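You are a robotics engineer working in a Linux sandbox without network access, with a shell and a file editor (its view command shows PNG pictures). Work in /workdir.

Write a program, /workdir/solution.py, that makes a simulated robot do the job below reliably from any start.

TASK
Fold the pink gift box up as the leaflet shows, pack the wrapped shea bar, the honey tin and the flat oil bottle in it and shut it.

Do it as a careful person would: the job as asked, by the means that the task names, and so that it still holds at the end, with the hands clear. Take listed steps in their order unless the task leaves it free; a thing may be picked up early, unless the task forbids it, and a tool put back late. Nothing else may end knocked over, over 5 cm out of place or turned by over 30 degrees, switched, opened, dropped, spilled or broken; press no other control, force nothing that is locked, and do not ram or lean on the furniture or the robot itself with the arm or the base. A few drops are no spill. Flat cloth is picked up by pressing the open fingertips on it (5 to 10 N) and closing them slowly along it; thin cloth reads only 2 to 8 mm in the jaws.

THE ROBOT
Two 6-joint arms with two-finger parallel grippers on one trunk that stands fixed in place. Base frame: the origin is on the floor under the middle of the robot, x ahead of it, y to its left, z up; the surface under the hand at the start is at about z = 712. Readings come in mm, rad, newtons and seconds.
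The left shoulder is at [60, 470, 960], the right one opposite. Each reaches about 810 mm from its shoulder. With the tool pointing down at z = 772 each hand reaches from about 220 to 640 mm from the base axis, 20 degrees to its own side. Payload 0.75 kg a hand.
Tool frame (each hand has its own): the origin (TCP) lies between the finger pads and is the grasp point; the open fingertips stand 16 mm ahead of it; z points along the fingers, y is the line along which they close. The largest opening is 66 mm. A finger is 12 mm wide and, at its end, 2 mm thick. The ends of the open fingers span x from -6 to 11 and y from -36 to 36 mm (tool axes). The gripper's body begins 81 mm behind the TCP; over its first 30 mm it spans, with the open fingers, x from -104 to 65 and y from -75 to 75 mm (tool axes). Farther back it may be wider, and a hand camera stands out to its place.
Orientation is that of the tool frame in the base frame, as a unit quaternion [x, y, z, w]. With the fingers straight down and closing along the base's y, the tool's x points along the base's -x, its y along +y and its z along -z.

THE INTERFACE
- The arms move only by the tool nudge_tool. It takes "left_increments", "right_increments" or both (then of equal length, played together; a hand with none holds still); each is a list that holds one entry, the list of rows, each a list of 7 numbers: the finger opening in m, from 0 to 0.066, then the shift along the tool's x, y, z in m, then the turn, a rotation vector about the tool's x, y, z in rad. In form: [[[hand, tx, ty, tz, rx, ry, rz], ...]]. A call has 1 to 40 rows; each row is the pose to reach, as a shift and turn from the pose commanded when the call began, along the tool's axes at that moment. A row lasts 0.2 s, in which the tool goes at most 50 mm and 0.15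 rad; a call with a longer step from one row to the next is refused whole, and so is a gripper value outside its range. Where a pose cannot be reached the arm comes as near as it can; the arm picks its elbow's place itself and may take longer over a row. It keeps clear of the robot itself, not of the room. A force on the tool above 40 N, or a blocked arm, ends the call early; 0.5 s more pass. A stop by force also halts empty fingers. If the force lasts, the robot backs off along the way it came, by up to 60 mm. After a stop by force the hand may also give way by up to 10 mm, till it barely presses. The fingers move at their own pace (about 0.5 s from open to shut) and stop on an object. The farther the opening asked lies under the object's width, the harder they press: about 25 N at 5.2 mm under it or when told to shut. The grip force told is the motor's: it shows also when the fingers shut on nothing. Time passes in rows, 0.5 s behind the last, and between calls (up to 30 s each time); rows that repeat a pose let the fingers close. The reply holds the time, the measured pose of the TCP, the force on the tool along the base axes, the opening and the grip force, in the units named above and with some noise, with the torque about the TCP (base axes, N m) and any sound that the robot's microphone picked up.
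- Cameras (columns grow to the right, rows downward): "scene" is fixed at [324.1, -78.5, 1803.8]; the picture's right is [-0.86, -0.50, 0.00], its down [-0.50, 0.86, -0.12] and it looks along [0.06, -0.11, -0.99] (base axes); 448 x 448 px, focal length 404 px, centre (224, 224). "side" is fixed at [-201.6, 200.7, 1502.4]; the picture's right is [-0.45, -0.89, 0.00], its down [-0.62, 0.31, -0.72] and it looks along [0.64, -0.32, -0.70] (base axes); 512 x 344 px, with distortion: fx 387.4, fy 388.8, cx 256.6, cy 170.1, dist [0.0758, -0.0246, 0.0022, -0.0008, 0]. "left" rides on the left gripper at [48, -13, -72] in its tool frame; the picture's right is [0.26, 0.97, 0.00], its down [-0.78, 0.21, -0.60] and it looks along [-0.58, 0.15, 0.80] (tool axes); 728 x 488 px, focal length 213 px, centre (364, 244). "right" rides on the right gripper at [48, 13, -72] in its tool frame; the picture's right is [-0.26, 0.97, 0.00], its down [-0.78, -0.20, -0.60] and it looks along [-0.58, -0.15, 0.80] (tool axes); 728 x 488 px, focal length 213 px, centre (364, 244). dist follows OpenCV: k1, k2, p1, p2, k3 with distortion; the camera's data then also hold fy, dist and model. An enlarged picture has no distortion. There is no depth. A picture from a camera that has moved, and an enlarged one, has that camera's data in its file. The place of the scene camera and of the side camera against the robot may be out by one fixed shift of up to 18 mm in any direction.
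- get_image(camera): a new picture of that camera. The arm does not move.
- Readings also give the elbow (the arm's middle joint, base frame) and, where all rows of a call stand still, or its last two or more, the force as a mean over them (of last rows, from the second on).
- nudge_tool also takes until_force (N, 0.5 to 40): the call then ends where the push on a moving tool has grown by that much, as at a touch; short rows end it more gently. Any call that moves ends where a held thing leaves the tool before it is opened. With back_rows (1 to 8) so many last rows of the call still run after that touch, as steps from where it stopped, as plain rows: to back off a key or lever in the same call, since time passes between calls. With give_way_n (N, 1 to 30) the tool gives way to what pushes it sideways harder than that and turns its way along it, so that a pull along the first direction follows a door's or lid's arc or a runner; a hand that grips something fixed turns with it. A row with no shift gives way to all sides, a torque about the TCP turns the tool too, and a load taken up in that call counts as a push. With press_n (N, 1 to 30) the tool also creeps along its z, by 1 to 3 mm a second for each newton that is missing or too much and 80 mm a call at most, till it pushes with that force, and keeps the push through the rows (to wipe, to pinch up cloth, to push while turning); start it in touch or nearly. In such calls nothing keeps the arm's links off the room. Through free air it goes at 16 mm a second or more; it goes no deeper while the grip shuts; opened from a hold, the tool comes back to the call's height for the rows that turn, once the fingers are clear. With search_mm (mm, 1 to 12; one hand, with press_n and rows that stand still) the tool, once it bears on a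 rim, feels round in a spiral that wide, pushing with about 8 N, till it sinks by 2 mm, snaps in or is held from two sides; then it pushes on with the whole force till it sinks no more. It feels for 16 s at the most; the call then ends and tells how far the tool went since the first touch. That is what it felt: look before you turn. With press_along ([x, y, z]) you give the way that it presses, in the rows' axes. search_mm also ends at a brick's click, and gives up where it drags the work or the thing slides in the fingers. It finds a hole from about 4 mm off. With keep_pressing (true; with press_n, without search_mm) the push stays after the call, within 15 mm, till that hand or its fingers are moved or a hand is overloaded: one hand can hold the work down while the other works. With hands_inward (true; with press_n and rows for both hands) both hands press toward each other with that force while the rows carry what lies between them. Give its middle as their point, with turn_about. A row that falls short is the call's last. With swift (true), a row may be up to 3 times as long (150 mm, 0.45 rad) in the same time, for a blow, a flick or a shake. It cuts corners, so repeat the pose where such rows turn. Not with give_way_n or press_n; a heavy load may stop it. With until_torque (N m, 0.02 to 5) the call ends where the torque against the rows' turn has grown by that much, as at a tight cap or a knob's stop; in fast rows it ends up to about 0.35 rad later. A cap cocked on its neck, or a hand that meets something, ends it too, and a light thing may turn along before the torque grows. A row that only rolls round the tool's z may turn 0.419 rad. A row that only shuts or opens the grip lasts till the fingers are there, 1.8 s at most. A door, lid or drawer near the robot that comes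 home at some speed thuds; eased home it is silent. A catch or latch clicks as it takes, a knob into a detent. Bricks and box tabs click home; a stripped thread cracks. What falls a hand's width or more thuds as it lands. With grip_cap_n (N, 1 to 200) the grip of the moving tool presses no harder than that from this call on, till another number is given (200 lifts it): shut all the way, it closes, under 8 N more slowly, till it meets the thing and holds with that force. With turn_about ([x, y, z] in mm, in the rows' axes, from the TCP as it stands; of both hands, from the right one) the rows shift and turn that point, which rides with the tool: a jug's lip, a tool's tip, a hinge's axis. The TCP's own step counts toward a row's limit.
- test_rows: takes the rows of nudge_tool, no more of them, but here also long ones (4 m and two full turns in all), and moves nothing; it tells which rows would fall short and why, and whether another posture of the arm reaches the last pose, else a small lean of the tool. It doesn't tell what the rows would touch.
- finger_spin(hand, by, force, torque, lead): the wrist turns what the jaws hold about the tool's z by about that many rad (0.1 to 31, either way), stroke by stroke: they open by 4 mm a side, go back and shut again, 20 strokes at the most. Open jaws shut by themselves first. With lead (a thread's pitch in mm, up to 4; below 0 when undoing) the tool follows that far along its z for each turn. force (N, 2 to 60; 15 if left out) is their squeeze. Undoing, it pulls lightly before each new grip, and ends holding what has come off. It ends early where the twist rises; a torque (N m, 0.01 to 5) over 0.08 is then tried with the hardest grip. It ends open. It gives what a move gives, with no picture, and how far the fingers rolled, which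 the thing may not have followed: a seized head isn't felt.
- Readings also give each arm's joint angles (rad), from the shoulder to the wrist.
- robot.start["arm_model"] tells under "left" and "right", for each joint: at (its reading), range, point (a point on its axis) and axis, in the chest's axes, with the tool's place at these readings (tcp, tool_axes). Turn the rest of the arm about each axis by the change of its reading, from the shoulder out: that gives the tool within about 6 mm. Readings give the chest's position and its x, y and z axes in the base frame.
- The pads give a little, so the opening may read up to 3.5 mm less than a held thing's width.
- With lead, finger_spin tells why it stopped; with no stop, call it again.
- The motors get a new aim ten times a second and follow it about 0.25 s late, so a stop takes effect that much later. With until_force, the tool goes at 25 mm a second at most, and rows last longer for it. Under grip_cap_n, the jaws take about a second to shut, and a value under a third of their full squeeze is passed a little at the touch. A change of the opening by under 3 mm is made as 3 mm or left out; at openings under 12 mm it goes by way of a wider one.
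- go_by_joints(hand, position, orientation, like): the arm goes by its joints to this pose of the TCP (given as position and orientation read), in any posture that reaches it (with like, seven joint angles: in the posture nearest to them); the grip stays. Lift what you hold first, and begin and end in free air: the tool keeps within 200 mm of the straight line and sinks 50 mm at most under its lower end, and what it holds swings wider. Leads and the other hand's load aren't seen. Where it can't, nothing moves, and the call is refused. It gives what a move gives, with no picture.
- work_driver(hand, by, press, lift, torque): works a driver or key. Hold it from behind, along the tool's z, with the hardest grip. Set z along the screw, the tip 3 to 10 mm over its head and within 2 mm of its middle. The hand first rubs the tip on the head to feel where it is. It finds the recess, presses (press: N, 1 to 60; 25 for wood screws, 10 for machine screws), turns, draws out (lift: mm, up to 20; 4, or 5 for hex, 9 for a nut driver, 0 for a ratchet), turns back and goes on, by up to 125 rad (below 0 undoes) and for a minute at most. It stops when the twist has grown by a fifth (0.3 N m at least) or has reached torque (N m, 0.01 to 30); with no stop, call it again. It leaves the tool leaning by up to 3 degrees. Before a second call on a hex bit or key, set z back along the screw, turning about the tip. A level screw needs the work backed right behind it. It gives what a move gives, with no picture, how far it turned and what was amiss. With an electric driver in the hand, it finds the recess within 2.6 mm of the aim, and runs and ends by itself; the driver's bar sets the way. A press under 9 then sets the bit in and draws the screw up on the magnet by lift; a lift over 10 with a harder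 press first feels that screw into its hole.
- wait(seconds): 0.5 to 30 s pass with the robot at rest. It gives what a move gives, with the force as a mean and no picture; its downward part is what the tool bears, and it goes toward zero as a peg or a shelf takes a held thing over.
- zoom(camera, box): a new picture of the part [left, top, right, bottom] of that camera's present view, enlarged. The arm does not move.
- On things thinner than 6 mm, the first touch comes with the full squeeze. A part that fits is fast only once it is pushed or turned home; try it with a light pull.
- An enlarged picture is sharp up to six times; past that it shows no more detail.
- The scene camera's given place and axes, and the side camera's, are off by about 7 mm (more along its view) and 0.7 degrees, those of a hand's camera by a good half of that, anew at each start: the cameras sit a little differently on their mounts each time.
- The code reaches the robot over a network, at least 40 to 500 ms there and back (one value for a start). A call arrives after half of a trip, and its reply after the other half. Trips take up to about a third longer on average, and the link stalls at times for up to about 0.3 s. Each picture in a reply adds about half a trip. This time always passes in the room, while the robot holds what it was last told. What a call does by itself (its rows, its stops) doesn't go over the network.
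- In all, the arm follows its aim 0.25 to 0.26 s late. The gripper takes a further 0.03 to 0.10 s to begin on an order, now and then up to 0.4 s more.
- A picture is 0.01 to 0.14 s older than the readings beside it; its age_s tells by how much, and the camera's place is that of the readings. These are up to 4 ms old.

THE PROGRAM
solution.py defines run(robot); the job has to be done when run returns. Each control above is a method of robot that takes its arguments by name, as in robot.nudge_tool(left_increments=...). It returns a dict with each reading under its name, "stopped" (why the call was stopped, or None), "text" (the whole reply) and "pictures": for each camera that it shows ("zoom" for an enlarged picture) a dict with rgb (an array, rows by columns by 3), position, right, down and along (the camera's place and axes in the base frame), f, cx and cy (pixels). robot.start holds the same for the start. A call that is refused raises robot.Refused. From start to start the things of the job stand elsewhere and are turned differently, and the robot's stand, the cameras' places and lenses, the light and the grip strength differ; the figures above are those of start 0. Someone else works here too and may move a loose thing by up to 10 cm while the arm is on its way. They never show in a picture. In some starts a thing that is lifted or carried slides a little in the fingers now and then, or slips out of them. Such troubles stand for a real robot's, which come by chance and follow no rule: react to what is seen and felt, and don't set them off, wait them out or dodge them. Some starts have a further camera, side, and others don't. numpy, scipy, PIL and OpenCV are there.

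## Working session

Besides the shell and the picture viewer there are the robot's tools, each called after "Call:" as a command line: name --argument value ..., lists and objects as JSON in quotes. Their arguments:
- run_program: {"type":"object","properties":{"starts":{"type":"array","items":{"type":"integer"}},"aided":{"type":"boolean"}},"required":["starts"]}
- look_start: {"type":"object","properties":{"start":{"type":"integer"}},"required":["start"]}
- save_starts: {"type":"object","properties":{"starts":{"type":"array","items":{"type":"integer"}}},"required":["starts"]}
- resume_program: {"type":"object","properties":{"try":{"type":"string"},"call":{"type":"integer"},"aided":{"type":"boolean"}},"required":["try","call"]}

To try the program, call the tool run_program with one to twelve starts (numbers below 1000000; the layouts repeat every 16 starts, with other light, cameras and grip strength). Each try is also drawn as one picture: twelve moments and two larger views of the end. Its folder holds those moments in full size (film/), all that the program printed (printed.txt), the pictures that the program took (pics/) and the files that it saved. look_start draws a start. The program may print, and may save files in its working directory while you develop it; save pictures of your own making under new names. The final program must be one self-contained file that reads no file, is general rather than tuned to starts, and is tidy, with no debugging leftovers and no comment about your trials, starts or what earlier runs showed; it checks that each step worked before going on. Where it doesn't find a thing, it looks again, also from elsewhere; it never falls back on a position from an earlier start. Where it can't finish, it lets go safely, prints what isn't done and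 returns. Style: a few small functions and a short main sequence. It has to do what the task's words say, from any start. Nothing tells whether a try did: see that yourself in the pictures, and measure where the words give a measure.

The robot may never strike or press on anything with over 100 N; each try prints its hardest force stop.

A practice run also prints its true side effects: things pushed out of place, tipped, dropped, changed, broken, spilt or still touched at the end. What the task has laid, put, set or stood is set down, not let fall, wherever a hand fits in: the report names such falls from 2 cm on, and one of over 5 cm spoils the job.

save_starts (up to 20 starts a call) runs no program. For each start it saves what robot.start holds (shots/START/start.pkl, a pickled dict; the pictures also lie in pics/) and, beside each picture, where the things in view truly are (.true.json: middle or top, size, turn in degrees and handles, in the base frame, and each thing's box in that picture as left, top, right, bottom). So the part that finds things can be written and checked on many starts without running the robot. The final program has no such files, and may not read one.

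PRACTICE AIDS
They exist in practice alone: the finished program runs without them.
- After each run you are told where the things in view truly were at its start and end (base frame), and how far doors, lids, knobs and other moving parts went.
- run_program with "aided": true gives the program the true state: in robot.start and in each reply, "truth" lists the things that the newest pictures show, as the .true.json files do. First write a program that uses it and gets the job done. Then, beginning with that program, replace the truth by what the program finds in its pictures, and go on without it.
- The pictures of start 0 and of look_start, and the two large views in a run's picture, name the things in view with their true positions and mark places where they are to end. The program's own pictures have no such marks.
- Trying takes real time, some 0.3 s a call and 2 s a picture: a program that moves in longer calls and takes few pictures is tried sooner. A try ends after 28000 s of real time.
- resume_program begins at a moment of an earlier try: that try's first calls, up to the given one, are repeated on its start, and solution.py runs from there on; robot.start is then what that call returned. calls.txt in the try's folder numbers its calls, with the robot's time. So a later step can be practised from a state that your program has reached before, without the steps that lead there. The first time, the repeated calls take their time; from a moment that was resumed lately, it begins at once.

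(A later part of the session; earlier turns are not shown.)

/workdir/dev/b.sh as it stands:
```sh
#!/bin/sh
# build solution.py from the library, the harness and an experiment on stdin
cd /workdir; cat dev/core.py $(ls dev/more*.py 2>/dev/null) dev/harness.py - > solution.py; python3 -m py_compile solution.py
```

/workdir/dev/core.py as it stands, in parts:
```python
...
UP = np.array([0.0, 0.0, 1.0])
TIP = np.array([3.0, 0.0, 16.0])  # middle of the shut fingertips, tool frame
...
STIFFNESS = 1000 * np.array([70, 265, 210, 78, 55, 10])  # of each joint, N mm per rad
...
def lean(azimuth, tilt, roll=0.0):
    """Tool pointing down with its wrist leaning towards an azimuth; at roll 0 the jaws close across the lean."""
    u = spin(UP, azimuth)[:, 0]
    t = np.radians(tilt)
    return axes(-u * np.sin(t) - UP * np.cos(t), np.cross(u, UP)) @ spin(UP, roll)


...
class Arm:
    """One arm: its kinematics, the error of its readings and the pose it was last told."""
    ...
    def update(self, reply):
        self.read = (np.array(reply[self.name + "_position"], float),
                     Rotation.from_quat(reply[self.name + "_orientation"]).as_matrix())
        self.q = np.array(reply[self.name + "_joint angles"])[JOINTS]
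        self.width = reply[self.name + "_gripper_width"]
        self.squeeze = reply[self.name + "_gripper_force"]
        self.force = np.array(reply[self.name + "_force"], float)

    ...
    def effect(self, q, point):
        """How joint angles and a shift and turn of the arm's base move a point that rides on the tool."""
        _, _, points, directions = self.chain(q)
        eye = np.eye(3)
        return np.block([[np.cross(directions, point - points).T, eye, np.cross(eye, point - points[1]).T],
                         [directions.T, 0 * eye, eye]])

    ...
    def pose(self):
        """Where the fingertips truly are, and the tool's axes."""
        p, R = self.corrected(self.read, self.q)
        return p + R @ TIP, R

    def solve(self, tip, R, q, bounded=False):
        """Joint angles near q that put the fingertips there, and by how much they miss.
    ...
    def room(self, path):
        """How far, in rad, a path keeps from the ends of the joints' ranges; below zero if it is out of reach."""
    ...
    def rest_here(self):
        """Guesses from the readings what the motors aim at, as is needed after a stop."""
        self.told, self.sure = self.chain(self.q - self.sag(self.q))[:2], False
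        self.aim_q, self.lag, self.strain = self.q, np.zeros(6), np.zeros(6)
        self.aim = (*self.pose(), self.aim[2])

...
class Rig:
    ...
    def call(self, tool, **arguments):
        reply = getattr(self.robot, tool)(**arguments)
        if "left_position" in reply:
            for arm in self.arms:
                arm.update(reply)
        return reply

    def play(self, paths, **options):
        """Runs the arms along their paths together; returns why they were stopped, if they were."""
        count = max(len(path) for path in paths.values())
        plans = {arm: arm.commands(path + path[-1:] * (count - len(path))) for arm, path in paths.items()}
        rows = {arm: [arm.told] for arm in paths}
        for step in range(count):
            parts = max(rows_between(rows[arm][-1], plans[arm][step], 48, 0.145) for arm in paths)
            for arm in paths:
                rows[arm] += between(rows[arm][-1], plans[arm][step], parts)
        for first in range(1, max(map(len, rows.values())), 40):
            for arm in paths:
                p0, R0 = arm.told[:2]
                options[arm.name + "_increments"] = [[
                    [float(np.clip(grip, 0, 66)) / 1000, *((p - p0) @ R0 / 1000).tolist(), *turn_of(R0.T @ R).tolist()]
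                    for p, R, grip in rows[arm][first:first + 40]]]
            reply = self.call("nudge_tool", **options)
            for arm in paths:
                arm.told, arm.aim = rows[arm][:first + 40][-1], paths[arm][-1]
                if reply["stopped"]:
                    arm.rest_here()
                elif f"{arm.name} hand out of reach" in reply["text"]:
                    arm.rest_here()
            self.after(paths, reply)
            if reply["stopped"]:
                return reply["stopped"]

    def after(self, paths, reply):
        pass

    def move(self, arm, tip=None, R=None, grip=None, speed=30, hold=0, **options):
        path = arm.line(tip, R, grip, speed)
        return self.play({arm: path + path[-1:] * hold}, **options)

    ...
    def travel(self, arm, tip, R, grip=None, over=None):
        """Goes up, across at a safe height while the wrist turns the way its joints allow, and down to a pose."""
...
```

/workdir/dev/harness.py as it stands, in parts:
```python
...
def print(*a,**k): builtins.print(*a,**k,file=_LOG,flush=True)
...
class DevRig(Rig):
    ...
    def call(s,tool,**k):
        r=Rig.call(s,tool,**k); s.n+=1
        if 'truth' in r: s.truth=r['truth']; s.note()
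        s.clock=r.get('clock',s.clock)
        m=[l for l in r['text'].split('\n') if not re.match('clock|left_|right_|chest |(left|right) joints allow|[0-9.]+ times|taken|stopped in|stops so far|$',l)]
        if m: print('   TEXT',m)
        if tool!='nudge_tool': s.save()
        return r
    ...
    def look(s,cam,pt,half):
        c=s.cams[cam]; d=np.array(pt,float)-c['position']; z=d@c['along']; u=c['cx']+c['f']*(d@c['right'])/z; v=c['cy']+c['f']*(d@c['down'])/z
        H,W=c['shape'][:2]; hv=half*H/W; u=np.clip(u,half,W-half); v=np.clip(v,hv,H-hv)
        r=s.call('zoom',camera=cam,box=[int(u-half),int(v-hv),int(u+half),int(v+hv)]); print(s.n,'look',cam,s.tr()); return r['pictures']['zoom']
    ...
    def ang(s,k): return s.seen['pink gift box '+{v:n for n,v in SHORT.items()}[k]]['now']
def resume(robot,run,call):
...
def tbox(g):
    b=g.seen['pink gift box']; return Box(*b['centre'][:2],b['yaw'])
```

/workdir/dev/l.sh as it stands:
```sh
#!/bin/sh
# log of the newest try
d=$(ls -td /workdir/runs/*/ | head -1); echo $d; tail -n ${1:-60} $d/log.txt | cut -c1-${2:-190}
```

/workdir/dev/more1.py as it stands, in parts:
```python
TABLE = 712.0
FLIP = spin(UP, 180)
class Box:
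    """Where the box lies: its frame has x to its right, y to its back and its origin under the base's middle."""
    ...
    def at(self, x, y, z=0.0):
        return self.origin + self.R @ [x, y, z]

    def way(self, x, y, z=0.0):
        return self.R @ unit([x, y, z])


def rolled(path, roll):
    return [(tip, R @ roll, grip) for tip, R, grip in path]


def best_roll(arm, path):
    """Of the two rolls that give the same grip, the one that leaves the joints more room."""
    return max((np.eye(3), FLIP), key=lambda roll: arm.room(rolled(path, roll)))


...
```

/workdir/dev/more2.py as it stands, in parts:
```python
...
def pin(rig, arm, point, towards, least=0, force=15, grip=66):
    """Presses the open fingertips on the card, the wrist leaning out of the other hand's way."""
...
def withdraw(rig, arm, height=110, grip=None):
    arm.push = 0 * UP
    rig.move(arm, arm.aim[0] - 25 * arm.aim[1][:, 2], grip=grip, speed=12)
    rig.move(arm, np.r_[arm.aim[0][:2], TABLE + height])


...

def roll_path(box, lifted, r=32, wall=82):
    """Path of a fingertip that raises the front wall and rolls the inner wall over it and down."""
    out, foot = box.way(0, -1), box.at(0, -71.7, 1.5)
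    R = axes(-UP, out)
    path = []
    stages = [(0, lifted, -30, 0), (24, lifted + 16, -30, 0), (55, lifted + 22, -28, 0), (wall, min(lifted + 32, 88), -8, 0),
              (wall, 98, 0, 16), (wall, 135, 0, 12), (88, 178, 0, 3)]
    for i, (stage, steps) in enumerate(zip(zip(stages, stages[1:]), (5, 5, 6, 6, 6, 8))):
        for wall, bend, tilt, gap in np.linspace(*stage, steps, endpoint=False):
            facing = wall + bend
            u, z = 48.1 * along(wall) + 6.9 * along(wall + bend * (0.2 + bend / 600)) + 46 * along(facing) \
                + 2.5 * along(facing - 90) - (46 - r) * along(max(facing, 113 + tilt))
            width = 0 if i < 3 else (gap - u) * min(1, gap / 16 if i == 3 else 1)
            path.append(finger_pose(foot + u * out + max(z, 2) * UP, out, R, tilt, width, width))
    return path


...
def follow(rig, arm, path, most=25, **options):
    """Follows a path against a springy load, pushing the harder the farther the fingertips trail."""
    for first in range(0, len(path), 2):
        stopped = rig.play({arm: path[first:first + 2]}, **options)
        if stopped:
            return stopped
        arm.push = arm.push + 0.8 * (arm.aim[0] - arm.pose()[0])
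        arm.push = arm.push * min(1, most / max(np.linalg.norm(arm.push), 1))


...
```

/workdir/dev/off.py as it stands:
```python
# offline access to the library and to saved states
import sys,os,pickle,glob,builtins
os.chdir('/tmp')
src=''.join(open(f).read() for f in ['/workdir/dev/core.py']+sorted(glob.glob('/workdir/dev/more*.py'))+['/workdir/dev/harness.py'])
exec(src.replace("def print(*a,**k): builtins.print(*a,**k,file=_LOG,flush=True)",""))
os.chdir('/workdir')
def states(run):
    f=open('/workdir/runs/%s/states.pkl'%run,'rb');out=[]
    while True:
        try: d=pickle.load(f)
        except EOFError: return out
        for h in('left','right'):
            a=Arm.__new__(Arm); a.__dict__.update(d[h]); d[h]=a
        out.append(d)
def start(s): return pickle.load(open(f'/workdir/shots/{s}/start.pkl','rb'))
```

```bash
cd /workdir; dev/l.sh 34 190 | sed 's/LBE=[0-9]* //;s/RBE=[0-9]* //'
```

```text
/workdir/runs/039_start15/
244 R 614s [-1.5 34.7  8.1] e [-2.5 -2.3 -0. ] t0.3/0.0 F [ 3  4 14] w 12.1 0N (360 -29 713 y-180 t0) LS=77 RS=84 LFE=84 RFE=84 WT=6 
room 0.2075848648775744
245 L 622s [  -0.7 -163.9   37.5] e [ 0.3 -0.3 -1.6] t-29.8/-30.0 F [-2  2  2] w 0.0 0N (359 -29 713 y-180 t0) LS=76 RS=84 LFE=84 RFE=84 WT=6 IW=55 
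246 L 623s [  -1.9 -142.2   36.9] e [-0.9  0.2  0. ] t-29.8/-30.0 F [ 0  1 -2] w 0.0 0N (359 -29 713 y-180 t0) LS=76 RS=84 LFE=84 RFE=84 WT=6 IW=63 
247 L 625s [  -0.2 -131.3   47.6] e [ 0.8 -2.6 -1.8] t-29.5/-30.0 F [ 0  2 -2] w 0.0 0N (359 -29 713 y-180 t0) LS=76 RS=84 LFE=84 RFE=84 FW=6 WT=8 IW=69 
248 L 626s [   1.1 -112.6   61.8] e [2.1 4.4 3.6] t-30.2/-30.0 F [ 0  0 -2] w 0.0 0N (359 -30 713 y-180 t0) LS=76 RS=84 LFE=84 RFE=84 WT=5 IW=56 
249 L 628s [  -8.5 -107.9   63.8] e [-7.5 -5.5 -2.1] t-28.9/-29.2 F [-3  3  1] w 0.0 0N (359 -30 713 y-180 t0) LS=76 RS=84 LFE=84 RFE=84 WT=5 IW=55 
250 L 629s [ 19.7 -77.2  69.6] e [20.7  9.5 -0.4] t-28.2/-28.4 F [-2  3  1] w 0.0 0N (359 -30 713 y-180 t0) LS=76 RS=84 LFE=84 RFE=84 WT=5 IW=55 
251 L 631s [-52.4 -99.   76.1] e [-51.4 -26.1   5.5] t-26.1/-24.7 F [-2  2  1] w 0.0 0N (359 -30 713 y-180 t0) LS=76 RS=84 LFE=84 RFE=84 WT=5 IW=55 
252 L 633s [ 98.5 -23.4  60. ] e [99.5 38.1 -9.2] t-16.8/-18.0 F [-1  4  0] w 0.0 0N (359 -30 713 y-180 t0) LS=76 RS=84 LFE=84 RFE=84 WT=5 IW=55 
253 L 635s [ -97.9 -108.8   76.1] e [-96.9 -58.   10.3] t-12.9/-11.3 F [-3  3  1] w 0.0 0N (359 -30 713 y-180 t0) LS=76 RS=84 LFE=84 RFE=84 WT=5 IW=55 
254 L 638s [102.7   2.4  61.4] e [103.7  50.2  -0.9] t-7.5/-6.7 F [-2  5  0] w 5.9 0N (359 -30 713 y-180 t0) LS=76 RS=84 LFE=84 RFE=84 WT=5 
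255 L 641s [ -93.8 -118.3   64.4] e [-92.8 -64.5   4.4] t-3.9/-4.0 F [-3  4  0] w 17.9 0N (359 -30 713 y-180 t0) LS=76 RS=84 LFE=84 RFE=84 WT=5 IW=55 
256 L 644s [98.5 -7.1 59.6] e [99.5 54.7  1.3] t-3.1/-1.3 F [-2  5 -1] w 35.1 0N (359 -30 713 y-180 t0) LS=78 RS=84 LFE=85 RFE=84 WT=5 IW=55 
257 L 646s [ -89.8 -134.    56.2] e [-88.8 -68.1   2.1] t0.4/0.0 F [-4  3  1] w 44.1 0N (359 -30 713 y-180 t0) LS=78 RS=84 LFE=85 RFE=84 WT=5 IW=55 
258 L 648s [ 94.1 -10.6  48.1] e [95.1 54.8  1.3] t-2.2/0.0 F [-2  5  0] w 44.1 0N (359 -30 713 y-180 t0) LS=79 RS=64 LFE=85 RFE=164 WT=5 IW=55 
259 L 650s [ -90.6 -131.2   42.6] e [-89.6 -65.6   2.8] t0.6/0.0 F [-5  3  1] w 41.0 0N (359 -30 713 y-180 t0) LS=61 RS=70 LFE=7 RFE=90 WT=5 IW=54 
260 L 653s [ 87.4 -24.4  32.8] e [101.2  41.5  -0.5] t-1.1/0.0 F [-1  4  2] w 35.1 0N (352 -31 713 y-175 t0) LS=64 RS=63 LFE=34 RFE=157 WT=5 IW=55 
261 L 655s [-104.9 -121.    30.4] e [-92.  -54.7   2.8] t-0.1/0.0 F [-5  3  2] w 29.2 0N (353 -31 713 y-175 t0) LS=50 RS=70 LFE=-5 RFE=90 WT=4 IW=53 
262 L 658s [ 75.3 -33.3  19.7] e [88.2 34.  -3.2] t-0.6/0.0 F [1 9 2] w 24.6 5N (353 -31 713 y-175 t0) LS=63 RS=63 LFE=5 RFE=143 WT=4 IW=53 
263 L 660s [-33.7 -80.8  24.3] e [0. 0. 0.] t-1.0/-1.0 F [ 1 -3  0] w 19.5 0N (353 -31 713 y-175 t0) LS=63 RS=70 LFE=5 RFE=90 WT=4 IW=53 stopped in row 4 (left hand): the held 
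264 look side (353 -31 713 y-175 t0) LS=63 RS=70 LFE=5 RFE=90 WT=4 IW=53
265 L 662s [-103.8 -122.7   26.2] e [-92.9 -53.8   6.7] t-0.4/0.0 F [-5  3  2] w 0.0 23N (354 -31 714 y-176 t0) LS=54 RS=70 LFE=-8 RFE=90 WT=3 IW=53 
266 look side (354 -31 714 y-176 t0) LS=54 RS=70 LFE=-7 RFE=90 WT=3 IW=53
267 L 665s [ -2.5 -71.1  17.9] e [ 3.1 -1.9 -1.6] t0.6/0.0 F [-1  0  2] w 30.0 0N (358 -31 713 y-177 t0) LS=64 RS=70 LFE=16 RFE=90 WT=3 IW=53 
268 L 667s [ -2.4 -71.6  42.5] e [ 3.3 -2.3 -2. ] t0.7/0.0 F [ 0 -1 -2] w 30.0 0N (358 -31 713 y-177 t0) LS=64 RS=70 LFE=16 RFE=90 WT=3 IW=53 
269 L 668s [ -5.2 -67.4 109.3] e [ 0.5  1.9 -0.7] t0.1/0.0 F [ 0  0 -2] w 30.0 0N (358 -31 713 y-177 t0) LS=64 RS=70 LFE=16 RFE=90 WT=3 IW=53 
270 L 676s [  12.6 -282.9  167.5] e [-0.6 -0.8 -0.5] t9.6/10.0 F [ 2 -1  0] w 30.0 0N (358 -31 713 y-177 t0) LS=64 RS=70 LFE=16 RFE=90 WT=3 
272 L 679s [  13.7 -282.6  167.7] e [ 0.5 -0.5 -0.3] t10.0/10.0 F [ 2 -2 -1] w 30.0 0N (358 -31 713 y-177 t0) LS=64 RS=70 LFE=16 RFE=90 WT=3 
273 R 680s [-7.1 35.9 53.5] e [ -8.7 -13.5  24.9] t1.8/0.0 F [ 2  1 -2] w 12.1 0N (358 -31 713 y-177 t0) LS=64 RS=70 LFE=16 RFE=90 WT=3 
274 R 682s [ -4.4  37.6 134.4] e [ -6.  -11.7  24.4] t2.0/0.0 F [ 0  0 -2] w 12.1 0N (358 -31 713 y-177 t0) LS=64 RS=70 LFE=16 RFE=90 
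275 R 691s [ 36.2 285.9 178. ] e [ -7.4 -11.2  10. ] t-13.8/-10.0 F [ 2  2 -1] w 12.1 0N (358 -31 713 y-177 t0) LFE=16 WT=3 IW=53 
276 R 692s [ 39.4 292.3 178.1] e [-4.2 -4.9 10.1] t-12.8/-10.0 F [ 3  1 -1] w 12.1 0N (358 -31 713 y-177 t0) LFE=16 WT=3 IW=53 
277 look side (358 -31 713 y-177 t0) LFE=16 WT=3 IW=53
```

```bash
cd /workdir; python3 - <<'E'
s=open('dev/more2.py').read()
s=s.replace("""        arm.push = arm.push + 0.8 * (arm.aim[0] - arm.pose()[0])
""","""        J = arm.effect(arm.q, arm.aim[0])[:3, :6]
        arm.push = arm.push + 0.8 * np.linalg.solve(J / STIFFNESS @ J.T + 0.3 * np.eye(3), arm.aim[0] - arm.pose()[0])
""")
open('dev/more2.py','w').write(s)
E
dev/b.sh <<'E'
PARK={'left':(np.array([330,250,880.]),lean(90,10,90)),'right':(np.array([330,-330,880.]),lean(-90,10,-90))}
def park(g,a): g.travel(a,*PARK[a.name])
def run(robot):
    g=resume(robot,'037_start15',225)
    L,R=g.left,g.right
    withdraw(g,L); park(g,L)
    pin(g,R,tbox(g).at(0,35,3),tbox(g).way(0,1),least=35,grip=12)
    b=tbox(g); a=g.ang('IW')+g.ang('WT')
    path=roll_path(b,a); path=rolled(path,best_roll(L,path)); print('room',L.room(path))
    t,M,_=path[0]
    g.travel(L,t+b.way(0,-1)*20+10*UP,M,0,over=TABLE+90)
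    g.move(L,t+b.way(0,-1)*10,speed=10)
    g.move(L,t,speed=6)
    g.play({L:path[:8]},grip_cap_n=200)
    follow(g,L,path[8:]+path[-1:]*3)
    g.look('side',b.at(0,0),70)
    g.play({L:[(*path[-1][:2],0)]*3})
    g.look('side',b.at(0,0),70)
    L.push=0*UP
    g.move(L,grip=30,hold=2); withdraw(g,L); park(g,L); withdraw(g,R); park(g,R)
    g.look('side',b.at(0,0),70)
E
```

```text
(no output)
```

Call:
resume_program --try "037_start15" --call 225 --aided true

```text
start 15: the program ran to its end; ended at 661 s after 42 calls; force stops 0; side effects: none; picture: runs/040_start15/film.png
truly, at the start (base frame, mm): pink gift box middle [432.0, -93.0, 713.0], turned 178.0 degrees; wrapped shea bar middle [586.0, 116.0, 722.0], turned -154.0 degrees; pink gift box inside top [432.0, -94.0, 715.0], turned 178.0 degrees; honey tin middle [274.0, 125.0, 722.0], turned -2.0 degrees; flat oil bottle middle [470.0, 131.0, 721.0], turned 162.0 degrees; pink gift box right side middle [321.0, -88.0, 713.0], turned to 0.0 degrees (shut 90.0, open 0.0); pink gift box right front ear middle [325.0, 9.0, 713.0], turned to -0.0 degrees (shut 90.0, open 0.0); pink gift box right back ear middle [317.0, -183.0, 713.0], turned to 0.0 degrees (shut 90.0, open 0.0); pink gift box front wall middle [436.0, 3.0, 713.0], turned to -0.0 degrees (shut 90.0, open 0.0); pink gift box back wall middle [428.0, -188.0, 713.0], turned to -0.0 degrees (shut 90.0, open 0.0); pink gift box wall top middle [437.0, 30.0, 713.0], turned to -0.0 degrees (shut 90.0, open 0.0); pink gift box inner wall middle [438.0, 57.0, 713.0], turned to 0.0 degrees (shut 90.0, open 0.0); pink gift box right lid wing middle [324.0, -278.0, 713.0], turned to 0.0 degrees (shut 90.0, open 0.0);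 pink gift box left side middle [542.0, -97.0, 713.0], turned to 0.0 degrees (shut 90.0, open 0.0); blue dish middle [396.0, 270.0, 719.0], turned 0.0 degrees; pink gift box lid middle [424.0, -279.0, 713.0], turned to -0.0 degrees (shut 90.0, open 0.0)
truly, at the end (base frame, mm): pink gift box middle [361.0, -11.0, 714.0], turned 179.0 degrees; wrapped shea bar middle [586.0, 116.0, 722.0], turned -154.0 degrees; pink gift box inside top [361.0, -13.0, 715.0], turned 179.0 degrees; honey tin middle [248.0, 143.0, 722.0], turned 26.0 degrees; flat oil bottle middle [472.0, 148.0, 721.0], turned 145.0 degrees; blue dish middle [396.0, 270.0, 719.0], turned 0.0 degrees; pink gift box lid flap middle [358.0, -283.0, 714.0], turned to 0.1 degrees (shut 90.0, open 0.0); beeswax candle middle [296.0, 385.0, 732.0], turned 0.0 degrees; pink gift box wall top middle [362.0, 91.0, 755.0], turned to 30.5 degrees (shut 90.0, open 0.0); pink gift box inner wall middle [362.0, 70.0, 769.0], turned to 70.3 degrees (shut 90.0, open 0.0); pink gift box lid middle [359.0, -197.0, 714.0], turned to 0.1 degrees (shut 90.0, open 0.0); pink gift box right lid wing middle [259.0, -199.0, 714.0], turned to 0.2 degrees (shut 90.0, open 0.0); pink gift box front wall middle [362.0, 76.0, 732.0], turned to 51.7 degrees (shut 90.0, open 0.0); white bowl middle [456.0, 400.0, 744.0], turned 0.0 degrees; pink gift box right front ear middle [304.0, 60.0, 739.0], turned to 85.5 degrees (shut 90.0, open 0.0); pink gift box left lid wing middle [459.0, -201.0, 714.0], turned to 0.2 degrees (shut 90.0, open 0.0)
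truly, parts that move: pink gift box right side turns from 90 (shut) to 0 (open) degrees: 0 at the start, 0 to 148.8 on the way, 87.7 at the end; pink gift box right front ear turns from 90 (shut) to 0 (open) degrees: -0 at the start, -28 to 147.7 on the way, 85.5 at the end; pink gift box right back ear turns from 90 (shut) to 0 (open) degrees: 0 at the start, -28.2 to 147.5 on the way, 84.7 at the end; pink gift box front wall turns from 90 (shut) to 0 (open) degrees: -0 at the start, -0.2 to 90.7 on the way, 51.7 at the end; pink gift box back wall turns from 90 (shut) to 0 (open) degrees: -0 at the start, -2 to 4.1 on the way, -0.1 at the end; pink gift box wall top turns from 90 (shut) to 0 (open) degrees: -0 at the start, -0.2 to 58.8 on the way, 30.5 at the end; pink gift box inner wall turns from 90 (shut) to 0 (open) degrees: 0 at the start, 0 to 123.5 on the way, 70.3 at the end; pink gift box right lid wing turns from 90 (shut) to 0 (open) degrees: 0 at the start, 0 to 0.3 on the way, 0.2 at the end
```

```bash
cd /workdir; dev/l.sh 29 190 | sed 's/LBE=[0-9]* //;s/RBE=[0-9]* //'
```

```text
/workdir/runs/040_start15/
238 L 603s [   1.4 -127.1   62.9] e [ 1.4 -2.9 -3.4] t-28.8/-29.2 F [ 0  2 -3] w 0.0 0N (359 -21 713 y180 t0) LS=77 RS=84 LFE=84 RFE=84 FW=26 WT=14 IW=40 
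239 L 605s [   0.6 -109.7   73.6] e [ 0.6 -2.8 -2.2] t-28.1/-28.4 F [-3  4  0] w 0.0 0N (359 -21 713 y180 t0) LS=77 RS=84 LFE=84 RFE=84 FW=39 WT=15 IW=41 
240 L 606s [ -1.3 -90.7  81.5] e [-1.3  0.2  0.9] t-24.9/-24.7 F [-3  4  2] w 0.0 0N (359 -21 713 y180 t0) LS=76 RS=84 LFE=84 RFE=84 FW=55 WT=15 IW=40 
241 L 608s [ -2.7 -76.9  83.3] e [-2.7 -0.5  1.6] t-18.4/-18.0 F [-2  4  2] w 0.0 0N (359 -21 713 y180 t0) LS=76 RS=84 LFE=84 RFE=85 FW=66 WT=14 IW=39 
242 L 609s [ -2.6 -62.1  82.6] e [-2.6  0.1  2.5] t-11.7/-11.3 F [-1  4  3] w 0.0 0N (359 -21 713 y180 t0) LS=76 RS=83 LFE=85 RFE=87 FW=76 WT=14 IW=39 
243 L 611s [ -0.4 -52.2  77.9] e [-0.4  2.3  2.6] t-7.0/-6.7 F [-1  4  3] w 3.9 0N (359 -21 713 y180 t0) LS=76 RS=83 LFE=89 RFE=89 FW=88 WT=13 IW=38 
244 L 612s [  0.5 -53.1  71.5] e [0.5 3.1 3.1] t-4.6/-4.0 F [-2  4  5] w 16.0 0N (359 -21 713 y180 t0) LS=76 RS=83 LFE=92 RFE=92 FW=90 WT=16 IW=44 
245 L 614s [  0.9 -57.4  65.1] e [0.9 4.7 3.9] t-1.9/-1.3 F [-1  1  6] w 33.9 0N (359 -21 713 y180 t0) LS=77 RS=83 LFE=91 RFE=90 FW=90 WT=16 IW=59 
246 L 616s [  0.9 -62.5  56.4] e [0.9 3.4 2.3] t-0.2/0.0 F [-3  0  5] w 44.1 0N (359 -21 713 y180 t0) LS=78 RS=83 LFE=89 RFE=89 FW=86 WT=16 IW=79 
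247 L 617s [  0.9 -62.4  48.2] e [0.9 3.  1.4] t-0.4/0.0 F [-2 -1  7] w 44.5 1N (359 -21 713 y180 t0) LS=80 RS=83 LFE=89 RFE=89 FW=88 WT=15 IW=94 
248 L 619s [  0.9 -62.   42.4] e [0.9 3.5 2.7] t-0.4/0.0 F [ 0 -2 10] w 39.4 3N (359 -21 713 y180 t0) LS=81 RS=83 LFE=89 RFE=89 FW=89 WT=16 IW=104 
249 L 621s [  0.8 -63.   37.6] e [0.8 2.9 4.4] t-0.4/0.0 F [ 0 -4 12] w 35.9 2N (359 -21 713 y180 t0) LS=83 RS=83 LFE=89 RFE=89 FW=89 WT=19 IW=110 
250 L 622s [  0.7 -61.7  33.3] e [0.7 4.5 5.7] t-0.7/0.0 F [ 1 -6 14] w 30.8 3N (359 -21 713 y180 t0) LS=84 RS=84 LFE=89 RFE=89 FW=89 WT=24 IW=113 
251 L 624s [  0.8 -61.   26.9] e [0.8 6.1 4. ] t-0.9/0.0 F [  2 -10  13] w 24.6 4N (359 -21 713 y180 t0) LS=85 RS=85 LFE=89 RFE=89 FW=89 WT=34 IW=115 
252 L 625s [  3.9 -70.5  11.7] e [ 3.9 -3.  -7.8] t0.6/0.0 F [  3 -10   5] w 17.9 5N (359 -20 713 y180 t0) LS=87 RS=87 LFE=90 RFE=90 FW=90 WT=53 IW=123 
253 L 627s [  4.8 -63.9  11.6] e [0. 0. 0.] t0.7/0.7 F [ 1 -2  1] w 17.2 1N (359 -14 713 y180 t0) LS=87 RS=87 LFE=89 RFE=89 FW=89 WT=50 IW=118 stopped in row 2 (left hand): the
254 look side (359 -14 713 y180 t0) LS=87 RS=87 LFE=89 RFE=89 FW=89 WT=50 IW=118
255 L 629s [  4.  -67.3  10.7] e [ 4.  -5.9 -8.8] t1.3/0.0 F [ 0 -8 11] w 8.2 24N (359 -14 713 y180 t0) LS=87 RS=87 LFE=90 RFE=90 FW=90 WT=58 IW=121 
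256 look side (359 -14 713 y180 t0) LS=87 RS=87 LFE=90 RFE=90 FW=90 WT=58 IW=120
257 L 632s [  3.2 -58.6  20.3] e [1.2 0.8 0.8] t0.3/0.0 F [ 0  1 -2] w 28.5 2N (360 -12 714 y179 t0) LS=86 RS=87 LFE=89 RFE=89 FW=88 WT=43 IW=107 
258 L 634s [  4.  -57.2  42.3] e [ 1.   1.2 -2.2] t0.2/0.0 F [ 3 -3 -3] w 28.5 1N (361 -11 719 y179 t4) LS=86 RS=87 LFE=89 RFE=89 FW=87 WT=39 IW=99 BW=4 
259 L 636s [  5.8 -59.4 107.4] e [ 2.8 -1.  -2.6] t0.4/0.0 F [-1  0 -2] w 30.8 0N (361 -11 714 y179 t0) LS=80 RS=87 LFE=85 RFE=85 FW=51 WT=30 IW=70 
260 L 644s [  35.  -262.1  168.3] e [-0.6 -1.7  0.3] t9.0/10.0 F [ 2 -2 -1] w 30.8 0N (361 -11 714 y179 t0) LS=80 RS=87 LFE=85 RFE=85 FW=51 WT=30 IW=70 
262 L 646s [  35.5 -261.1  167.8] e [-0.1 -0.7 -0.2] t9.6/10.0 F [ 2 -2  0] w 30.8 0N (361 -11 714 y179 t0) LS=80 RS=87 LFE=85 RFE=85 FW=51 WT=30 IW=70 
263 R 648s [-9.5 47.  55.9] e [-11.4 -13.4  27.5] t2.0/0.0 F [ 1  2 -2] w 12.1 0N (361 -11 714 y179 t0) LS=80 RS=87 LFE=85 RFE=85 FW=51 WT=30 IW=70 
264 R 650s [ -8.4  50.1 137.5] e [-10.3 -10.2  27.5] t2.3/0.0 F [ 0  0 -2] w 12.1 0N (361 -11 714 y179 t0) LS=80 RS=87 LFE=85 RFE=85 WT=30 IW=70 
265 R 659s [ 19.  306.9 178.2] e [ -6.4 -12.6  10.2] t-14.0/-10.0 F [ 2  1 -1] w 12.1 0N (361 -11 714 y179 t0) RFE=85 FW=51 WT=30 IW=70 
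266 R 660s [ 22.2 313.4 178.7] e [-3.2 -6.1 10.7] t-13.1/-10.0 F [ 2  1 -1] w 12.1 0N (361 -11 714 y179 t0) RFE=85 FW=51 WT=30 IW=70 
267 look side (361 -11 714 y179 t0) RFE=85 FW=51 WT=30 IW=70
```

```bash
cd /workdir; dev/b.sh <<'E'
def run(robot):
    g=resume(robot,'040_start15',256)
    L,R=g.left,g.right
    b=tbox(g); L.push=0*UP; L.rest_here()
    t,M,_=L.aim
    for f in(0,10,20,27,33):
        L.push=-f*UP; g.move(L,t,grip=0,hold=2)
    g.call('wait',seconds=3)
    g.look('side',b.at(0,0),70)
    for cap in(14,8,25):
        g.move(L,t-2*UP,grip=0,hold=4,grip_cap_n=cap)
    g.look('side',b.at(0,0),70)
E
```

```text
(no output)
```

Call:
resume_program --try "040_start15" --call 256 --aided true

```text
start 15: the program ran to its end; ended at 647 s after 11 calls; force stops 1, the hardest at 40 N; side effects: kit box is still touched; kit box front is still touched; kit box inner is still touched; picture: runs/041_start15/film.png
truly, at the start (base frame, mm): pink gift box middle [432.0, -93.0, 713.0], turned 178.0 degrees; wrapped shea bar middle [586.0, 116.0, 722.0], turned -154.0 degrees; pink gift box inside top [432.0, -94.0, 715.0], turned 178.0 degrees; honey tin middle [274.0, 125.0, 722.0], turned -2.0 degrees; flat oil bottle middle [470.0, 131.0, 721.0], turned 162.0 degrees; pink gift box right side middle [321.0, -88.0, 713.0], turned to 0.0 degrees (shut 90.0, open 0.0); pink gift box right front ear middle [325.0, 9.0, 713.0], turned to -0.0 degrees (shut 90.0, open 0.0); pink gift box right back ear middle [317.0, -183.0, 713.0], turned to 0.0 degrees (shut 90.0, open 0.0); pink gift box front wall middle [436.0, 3.0, 713.0], turned to -0.0 degrees (shut 90.0, open 0.0); pink gift box back wall middle [428.0, -188.0, 713.0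], turned to -0.0 degrees (shut 90.0, open 0.0); pink gift box wall top middle [437.0, 30.0, 713.0], turned to -0.0 degrees (shut 90.0, open 0.0); pink gift box inner wall middle [438.0, 57.0, 713.0], turned to 0.0 degrees (shut 90.0, open 0.0); pink gift box right lid wing middle [324.0, -278.0, 713.0], turned to 0.0 degrees (shut 90.0, open 0.0); pink gift box left side middle [542.0, -97.0, 713.0], turned to 0.0 degrees (shut 90.0, open 0.0); blue dish middle [396.0, 270.0, 719.0], turned 0.0 degrees; pink gift box lid middle [424.0, -279.0, 713.0], turned to -0.0 degrees (shut 90.0, open 0.0)
truly, at the end (base frame, mm): pink gift box middle [359.0, -11.0, 714.0], turned -180.0 degrees; wrapped shea bar middle [586.0, 116.0, 722.0], turned -154.0 degrees; pink gift box inside top [359.0, -13.0, 715.0], turned -180.0 degrees; honey tin middle [248.0, 143.0, 722.0], turned 26.0 degrees; flat oil bottle middle [472.0, 148.0, 721.0], turned 145.0 degrees; pink gift box front wall middle [359.0, 60.0, 738.0], turned to 90.3 degrees (shut 90.0, open 0.0); pink gift box inner wall middle [359.0, 54.0, 741.0], turned to 116.0 degrees (shut 90.0, open 0.0); pink gift box wall top middle [359.0, 57.0, 763.0], turned to 63.7 degrees (shut 90.0, open 0.0); pink gift box back wall middle [359.0, -107.0, 713.0], turned to 0.0 degrees (shut 90.0, open 0.0); pink gift box right front ear middle [301.0, 57.0, 739.0], turned to 89.8 degrees (shut 90.0, open 0.0); pink gift box left front ear middle [417.0, 57.0, 739.0], turned to 89.8 degrees (shut 90.0, open 0.0); pink gift box left back ear middle [420.0, -82.0, 738.0], turned to 85.3 degrees (shut 90.0, open 0.0); pink gift box right back ear middle [299.0, -82.0, 738.0], turned to 84.8 degrees (shut 90.0, open 0.0); pink gift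 box left side middle [447.0, -11.0, 738.0], turned to 88.1 degrees (shut 90.0, open 0.0); pink gift box right side middle [272.0, -12.0, 738.0], turned to 88.1 degrees (shut 90.0, open 0.0); pink gift box lid middle [360.0, -198.0, 713.0], turned to -0.0 degrees (shut 90.0, open 0.0)
truly, parts that move: pink gift box right side turns from 90 (shut) to 0 (open) degrees: 0 at the start, 0 to 88.1 on the way, 88.1 at the end; pink gift box right front ear turns from 90 (shut) to 0 (open) degrees: -0 at the start, -0 to 92 on the way, 89.8 at the end; pink gift box right back ear turns from 90 (shut) to 0 (open) degrees: 0 at the start, 0 to 85 on the way, 84.8 at the end; pink gift box front wall turns from 90 (shut) to 0 (open) degrees: -0 at the start, -0 to 90.7 on the way, 90.3 at the end; pink gift box back wall turns from 90 (shut) to 0 (open) degrees: -0 at the start, -0 to 0.2 on the way, 0 at the end; pink gift box wall top turns from 90 (shut) to 0 (open) degrees: -0 at the start, -0 to 64.4 on the way, 63.7 at the end; pink gift box inner wall turns from 90 (shut) to 0 (open) degrees: 0 at the start, 0 to 123.5 on the way, 116 at the end; pink gift box right lid wing turns from 90 (shut) to 0 (open) degrees: 0 at the start, 0 to 0.3 on the way, 0.3 at the end
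```

```bash
cd /workdir; dev/l.sh 29 250 | sed 's/LBE=[0-9]* //;s/RBE=[0-9]* //'
```

```text
/workdir/runs/041_start15/
257 L 632s [  4.  -67.8  10.3] e [ 0.  -0.4 -0.4] t1.4/1.3 F [ 0 -8 11] w 8.2 24N (359 -14 713 y180 t0) LS=87 RS=87 LFE=90 RFE=90 FW=90 WT=59 IW=119 
258 L 633s [  3.8 -67.5  10. ] e [-0.2 -1.1 -0.7] t1.4/1.3 F [  1 -11  24] w 8.2 24N (359 -13 713 y180 t0) LS=87 RS=88 LFE=90 RFE=90 FW=90 WT=60 IW=119 
259 L 635s [  3.9 -67.6   8.1] e [-0.1 -1.3 -2.6] t1.3/1.3 F [  3 -11  27] w 8.2 24N (359 -13 713 y180 t0) LS=88 RS=88 LFE=89 RFE=89 FW=90 WT=61 IW=118 
260 L 636s [  4.1 -67.3   6.9] e [ 0.2 -2.  -3.8] t1.4/1.3 F [  3 -13  30] w 8.6 24N (359 -12 713 y180 t0) LS=88 RS=88 LFE=89 RFE=89 FW=90 WT=62 IW=117 
261 L 638s [  5.3 -67.8   3. ] e [ 1.3 -3.4 -7.7] t1.6/1.3 F [  6 -14  34] w 8.2 25N (359 -11 713 y-180 t0) LS=88 RS=88 LFE=89 RFE=89 FW=90 WT=63 IW=115 
   TEXT ['stopped (left hand): the force on the tool passed its limit at 40 N (the readings are from after the stop); the commanded pose is now the measured one']
263 look side (359 -11 713 y-180 t0) LS=88 RS=88 LFE=89 RFE=89 FW=90 WT=64 IW=115
264 L 642s [  5.4 -67.8   4. ] e [ 1.4 -3.5 -4.7] t1.5/1.3 F [-3  4  2] w 8.2 24N (359 -11 714 y-180 t0) LS=88 RS=88 LFE=89 RFE=89 FW=90 WT=64 IW=115 
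265 L 644s [  5.3 -67.6   4. ] e [ 1.3 -3.3 -4.7] t1.5/1.3 F [-3  4  2] w 8.2 23N (359 -11 714 y-180 t0) LS=88 RS=88 LFE=89 RFE=89 FW=90 WT=64 IW=115 
266 L 646s [  5.1 -67.3   4.1] e [ 1.1 -3.  -4.6] t1.4/1.3 F [-2  4  2] w 8.2 23N (359 -11 714 y-180 t0) LS=88 RS=88 LFE=89 RFE=89 FW=90 WT=63 IW=116 
267 look side (359 -11 714 y-180 t0) LS=88 RS=88 LFE=89 RFE=89 FW=90 WT=63 IW=116
```

```bash
cd /workdir; python3 - <<'E'
s=open('dev/core.py').read()
s=s.replace("""                if reply["stopped"]:
                    arm.rest_here()
                elif f"{arm.name} hand out of reach" in reply["text"]:
                    arm.rest_here()
            self.after(paths, reply)
            if reply["stopped"]:
                return reply["stopped"]
""","""                if f"{arm.name} hand out of reach" in reply["text"]:
                    arm.rest_here()
            self.after(paths, reply)
            if reply["stopped"]:
                return reply["stopped"]
""")
s=s.replace("""            for arm in self.arms:
                arm.update(reply)
        return reply
""","""            for arm in self.arms:
                arm.update(reply)
        return reply
""")
s=s.replace("""            self.after(paths, reply)
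            if reply["stopped"]:
""","""            self.after(paths, reply)
            if reply["stopped"]:
                for arm in self.arms:
                    arm.rest_here()
""")
open('dev/core.py','w').write(s)
s=open('dev/more2.py').read()
s=s.replace("def roll_path(box, lifted, r=32, wall=82):","def roll_path(box, lifted, r=32, wall=82, x=0):").replace("box.way(0, -1), box.at(0, -71.7, 1.5)","box.way(0, -1), box.at(x, -71.7, 1.5)")
open('dev/more2.py','w').write(s)
E
cat > /tmp/t1.py <<'E'
exec(open('/workdir/dev/off.py').read())
st=start(15); L,R=Arm('left',st),Arm('right',st)
b=Box(359,-21,180)
for x in(0,-30,-45):
    p=roll_path(b,26,x=x)
    for r in(np.eye(3),FLIP): print(x,'%.2f'%L.room(rolled(p,r)),(p[-1][1]@r)[:,0])
for az in(-90,-110,-130,-150):
    print(az,[[ '%.2f'%R.room([(b.at(55,-68,z),lean(az,t,roll),0) for z in(50,80)]) for t in(15,25,35)] for roll in(0,90,180,270)])
E
python3 /tmp/t1.py
```

```text
0 0.24 [-1.  0.  0.]
0 -1.09 [1. 0. 0.]
-30 0.25 [-1.  0.  0.]
-30 -1.05 [1. 0. 0.]
-45 0.22 [-1.  0.  0.]
-45 -1.02 [1. 0. 0.]
-90 [['0.35', '0.37', '0.20'], ['0.35', '0.37', '0.20'], ['0.36', '0.35', '0.19'], ['0.17', '0.17', '0.16']]
-110 [['0.36', '0.26', '-0.03'], ['0.37', '0.25', '-0.03'], ['-0.00', '0.05', '-0.05'], ['0.08', '0.00', '-0.04']]
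-130 [['0.36', '0.30', '0.06'], ['0.37', '0.29', '0.05'], ['0.18', '0.12', '0.05'], ['0.08', '-0.02', '-0.10']]
-150 [['0.33', '0.25', '0.17'], ['0.31', '0.21', '0.00'], ['-0.02', '-0.10', '-0.15'], ['0.24', '0.11', '0.01']]
```

```bash
cd /workdir; cat >> dev/more2.py <<'E'


HAND = np.array([(0, y, -96, 24) for y in (-55, -20, 20, 55)] + [(0, y, -50, 22) for y in (-25, 25)]
                + [(-45, 0, -105, 30), (-78, 0, -105, 34), (46, 0, -85, 27), (0, 0, -140, 40), (0, 0, -190, 40)])


def gap(path, other):
    """The least distance between two hands anywhere on their paths."""
    a, b = (np.vstack([tip + (HAND[:, :3] - TIP) @ R.T for tip, R, _ in poses]) for poses in (path, other))
    reach = np.tile(HAND[:, 3], len(path))[:, None] + np.tile(HAND[:, 3], len(other))
    return (np.linalg.norm(a[:, None] - b, axis=2) - reach).min()


def aside(arm, point, other, towards, tilts=(0, 15, 25, 35), rolls=(0, 90, 180, 270)):
    """The lean of a hand at a point that keeps it best inside its reach and clear of the other hand's path."""
    def merit(R):
        poses = [(point + 40 * UP, R, 0), (point, R, 0)]
        return min(arm.room(poses) * 200, gap(poses, other))
    return max((lean(towards + turn, tilt, roll) for turn in (0, -20, 20, -40, 40) for tilt in tilts for roll in rolls), key=merit)
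E
dev/b.sh <<'E'
PARK={'left':(np.array([330,250,880.]),lean(90,10,90)),'right':(np.array([330,-330,880.]),lean(-90,10,-90))}
def park(g,a): g.travel(a,*PARK[a.name])
def run(robot):
    g=resume(robot,'037_start15',225)
    L,R=g.left,g.right
    withdraw(g,L); park(g,L)
    pin(g,R,tbox(g).at(0,35,3),tbox(g).way(0,1),least=35,grip=12)
    b=tbox(g); a=g.ang('IW')+g.ang('WT')
    path=roll_path(b,a,x=-45); path=rolled(path,best_roll(L,path)); print('room',L.room(path),'gap',gap(path,[R.aim]))
    t,M,_=path[0]
    g.travel(L,t+b.way(0,-1)*20+10*UP,M,0,over=TABLE+90)
    g.move(L,t+b.way(0,-1)*10,speed=10)
    g.move(L,t,speed=6)
    g.play({L:path[:8]},grip_cap_n=200)
    follow(g,L,path[8:-4])
    L.push=-8*UP
    end=(b.at(-45,-68.3,18),M@np.eye(3),0); end=(end[0],path[-1][1],0)
    g.play({L:[end]*4})
    g.look('side',b.at(0,0),70)
    withdraw(g,R,90); b=tbox(g)
    top=b.at(58,-66.5,53); M=aside(R,top,[L.aim],-120,tilts=(15,25)); print('gap',gap([(top,M,0)],[L.aim]),R.room([(top,M,0)]),M)
    g.travel(R,top+15*UP,M,0,over=TABLE+90)
    g.move(R,top,speed=5,hold=1)
    for f in(10,18,24,29,33):
        R.push=-f*UP; g.move(R,top-f/10*UP,hold=2)
    g.look('side',b.at(0,0),70)
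E
```

```text
(no output)
```

Call:
resume_program --try "037_start15" --call 225 --aided true

```text
start 15: the program ran to its end; ended at 638 s after 36 calls; force stops 0; side effects: kit box front is still touched; kit box inner is still touched; picture: runs/042_start15/film.png
truly, at the start (base frame, mm): pink gift box middle [432.0, -93.0, 713.0], turned 178.0 degrees; wrapped shea bar middle [586.0, 116.0, 722.0], turned -154.0 degrees; pink gift box inside top [432.0, -94.0, 715.0], turned 178.0 degrees; honey tin middle [274.0, 125.0, 722.0], turned -2.0 degrees; flat oil bottle middle [470.0, 131.0, 721.0], turned 162.0 degrees; pink gift box right side middle [321.0, -88.0, 713.0], turned to 0.0 degrees (shut 90.0, open 0.0); pink gift box right front ear middle [325.0, 9.0, 713.0], turned to -0.0 degrees (shut 90.0, open 0.0); pink gift box right back ear middle [317.0, -183.0, 713.0], turned to 0.0 degrees (shut 90.0, open 0.0); pink gift box front wall middle [436.0, 3.0, 713.0], turned to -0.0 degrees (shut 90.0, open 0.0); pink gift box back wall middle [428.0, -188.0, 713.0], turned to -0.0 degrees (shut 90.0, open 0.0); pink gift box wall top middle [437.0, 30.0, 713.0], turned to -0.0 degrees (shut 90.0, open 0.0); pink gift box inner wall middle [438.0, 57.0, 713.0], turned to 0.0 degrees (shut 90.0, open 0.0); pink gift box right lid wing middle [324.0, -278.0, 713.0], turned to 0.0 degrees (shut 90.0, open 0.0); pink gift box left side middle [542.0, -97.0, 713.0], turned to 0.0 degrees (shut 90.0, open 0.0); blue dish middle [396.0, 270.0, 719.0], turned 0.0 degrees; pink gift box lid middle [424.0, -279.0, 713.0], turned to -0.0 degrees (shut 90.0, open 0.0)
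truly, at the end (base frame, mm): pink gift box middle [360.0, -20.0, 714.0], turned 180.0 degrees; wrapped shea bar middle [586.0, 116.0, 722.0], turned -154.0 degrees; pink gift box inside top [360.0, -21.0, 715.0], turned 180.0 degrees; honey tin middle [248.0, 143.0, 722.0], turned 26.0 degrees; flat oil bottle middle [472.0, 148.0, 721.0], turned 145.0 degrees; pink gift box left front ear middle [419.0, 49.0, 739.0], turned to 90.0 degrees (shut 90.0, open 0.0); pink gift box wall top middle [360.0, 49.0, 763.0], turned to 60.0 degrees (shut 90.0, open 0.0); pink gift box inner wall middle [360.0, 46.0, 741.0], turned to 119.5 degrees (shut 90.0, open 0.0); pink gift box front wall middle [360.0, 52.0, 738.0], turned to 90.5 degrees (shut 90.0, open 0.0); pink gift box left side middle [448.0, -20.0, 738.0], turned to 87.9 degrees (shut 90.0, open 0.0); pink gift box right side middle [273.0, -19.0, 738.0], turned to 87.9 degrees (shut 90.0, open 0.0); pink gift box right front ear middle [302.0, 49.0, 739.0], turned to 90.0 degrees (shut 90.0, open 0.0); pink gift box right back ear middle [300.0, -90.0, 739.0], turned to 84.9 degrees (shut 90.0, open 0.0); pink gift box left back ear middle [421.0, -90.0, 739.0], turned to 85.4 degrees (shut 90.0, open 0.0); pink gift box back wall middle [360.0, -115.0, 714.0], turned to -0.4 degrees (shut 90.0, open 0.0); blue dish middle [396.0, 270.0, 719.0], turned 0.0 degrees
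truly, parts that move: pink gift box right side turns from 90 (shut) to 0 (open) degrees: 0 at the start, 0 to 87.9 on the way, 87.9 at the end; pink gift box right front ear turns from 90 (shut) to 0 (open) degrees: -0 at the start, -0 to 91.1 on the way, 90 at the end; pink gift box right back ear turns from 90 (shut) to 0 (open) degrees: 0 at the start, 0 to 85 on the way, 84.9 at the end; pink gift box front wall turns from 90 (shut) to 0 (open) degrees: -0 at the start, -0 to 90.6 on the way, 90.5 at the end; pink gift box back wall turns from 90 (shut) to 0 (open) degrees: -0 at the start, -0.4 to 0.5 on the way, -0.4 at the end; pink gift box wall top turns from 90 (shut) to 0 (open) degrees: -0 at the start, -0 to 60 on the way, 60 at the end; pink gift box inner wall turns from 90 (shut) to 0 (open) degrees: 0 at the start, 0 to 124.8 on the way, 119.5 at the end; pink gift box right lid wing turns from 90 (shut) to 0 (open) degrees: 0 at the start, 0 to 0.3 on the way, 0.3 at the end
```

```bash
cd /workdir; dev/l.sh 26 250 | sed 's/LBE=[0-9]* //;s/RBE=[0-9]* //'
```

```text
/workdir/runs/042_start15/
246 L 613s [-45.4 -62.6  48.8] e [-0.4  2.7  2. ] t-0.2/0.0 F [ 2 -2  6] w 44.5 0N (360 -20 713 y180 t0) LS=80 RS=83 LFE=89 RFE=89 FW=88 WT=15 IW=93 
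247 L 615s [-44.6 -63.1  41.5] e [0.4 2.5 1.7] t-0.4/0.0 F [ 2 -4  8] w 40.2 4N (360 -20 713 y180 t0) LS=82 RS=83 LFE=89 RFE=89 FW=89 WT=15 IW=106 
248 L 617s [-44.7 -62.8  38.5] e [0.3 3.1 5.2] t-0.4/0.0 F [ 1 -5 12] w 35.9 3N (360 -20 713 y180 t0) LS=83 RS=83 LFE=89 RFE=89 FW=89 WT=18 IW=111 
249 L 618s [-44.6 -61.8  34.4] e [0.4 4.4 6.8] t-0.7/0.0 F [ 2 -6 16] w 30.4 2N (360 -20 713 y180 t0) LS=84 RS=84 LFE=89 RFE=89 FW=89 WT=23 IW=113 
250 L 620s [-45.  -62.6  31. ] e [ 1.   5.7 13. ] t-0.7/0.0 F [-2  2 25] w 18.3 33N (359 -19 713 y180 t0) LS=85 RS=85 LFE=89 RFE=89 FW=89 WT=34 IW=118 LID=0 
251 look side (359 -19 713 y180 t0) LS=86 RS=86 LFE=89 RFE=89 FW=90 WT=42 IW=124 LID=0
252 R 622s [ 1.4 51.  29.2] e [ 0.4 -1.4  0.6] t0.1/0.0 F [ 1  1 -4] w 12.1 0N (359 -19 713 y180 t0) LS=87 RS=87 LFE=90 RFE=90 FW=90 WT=58 IW=121 
253 R 624s [ 1.6 51.4 89.2] e [ 0.6 -0.9 -0.8] t-0.1/0.0 F [ 2  2 -2] w 12.1 0N (359 -19 714 y180 t0) LS=87 RS=87 LFE=90 RFE=90 FW=90 WT=59 IW=120 
gap 18.093136765271367 0.10737998819764641 [[ 0.3 -0.9  0.4]
 [-0.9 -0.3  0.1]
 [ 0.  -0.4 -0.9]]
   TEXT ['right hand out of reach, approached as far as the arm can: row 23 (row 23: the arm would meet the other arm; short by 6.0 mm and 0.14 rad)', 'the left wrist leant on something, up to 14 N']
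254 R 630s [ 62.5 -17.   90. ] e [0. 0. 0.] t5.7/5.7 F [-2 -4  2] w 0.0 4N (360 -19 714 y180 t0) LS=87 RS=87 LFE=90 RFE=90 FW=90 WT=59 IW=119 
   TEXT ['right hand out of reach, approached as far as the arm can: row 1 (row 1: the arm would meet the other arm; short by 8.0 mm and 0.0 rad)']
255 R 631s [ 62.5 -16.9  88.5] e [0. 0. 0.] t5.5/5.5 F [-1 -3  1] w 0.0 4N (360 -19 714 y180 t0) LS=87 RS=87 LFE=90 RFE=90 FW=90 WT=59 IW=119 
   TEXT ['right hand out of reach, approached as far as the arm can: row 1 (row 1: the arm would meet the other arm; short by 35.0 mm and 0.052 rad)']
256 R 632s [ 62.4 -18.2  88.6] e [0. 0. 0.] t5.6/5.6 F [-1 -3  1] w 0.0 4N (360 -20 714 y180 t0) LS=87 RS=87 LFE=90 RFE=90 FW=90 WT=59 IW=119 
   TEXT ['right hand out of reach, approached as far as the arm can: row 1 (row 1: the arm would meet the other arm; short by 42.0 mm and 0.087 rad)']
257 R 633s [ 63.  -18.5  86.5] e [0. 0. 0.] t5.6/5.6 F [-2 -2  1] w 0.0 4N (360 -20 714 y180 t0) LS=87 RS=87 LFE=90 RFE=90 FW=90 WT=59 IW=119 
   TEXT ['right hand out of reach, approached as far as the arm can: row 1 (row 1: the arm would meet the other arm; short by 28.0 mm and 0.052 rad)']
258 R 634s [ 63.  -18.6  86.6] e [0. 0. 0.] t5.8/5.8 F [-2 -4  0] w 0.0 5N (360 -20 714 y180 t0) LS=87 RS=87 LFE=90 RFE=90 FW=90 WT=59 IW=119 
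   TEXT ['right hand out of reach, approached as far as the arm can: row 1 (row 1: the arm would meet the other arm; short by 32.0 mm and 0.07 rad)']
259 R 636s [ 63.  -18.7  86.6] e [0. 0. 0.] t5.8/5.8 F [-3 -5  3] w 0.0 4N (360 -20 714 y180 t0) LS=87 RS=87 LFE=90 RFE=90 FW=90 WT=59 IW=119 
   TEXT ['right hand out of reach, approached as far as the arm can: row 1 (row 1: the arm would meet the other arm; short by 36.0 mm and 0.07 rad)']
260 R 637s [ 62.9 -18.7  86.6] e [0. 0. 0.] t5.8/5.8 F [-4 -5  1] w 0.0 3N (360 -20 714 y180 t0) LS=87 RS=87 LFE=90 RFE=90 FW=90 WT=59 IW=119 
261 look side (360 -20 714 y180 t0) LS=87 RS=87 LFE=90 RFE=90 FW=90 WT=60 IW=119
```

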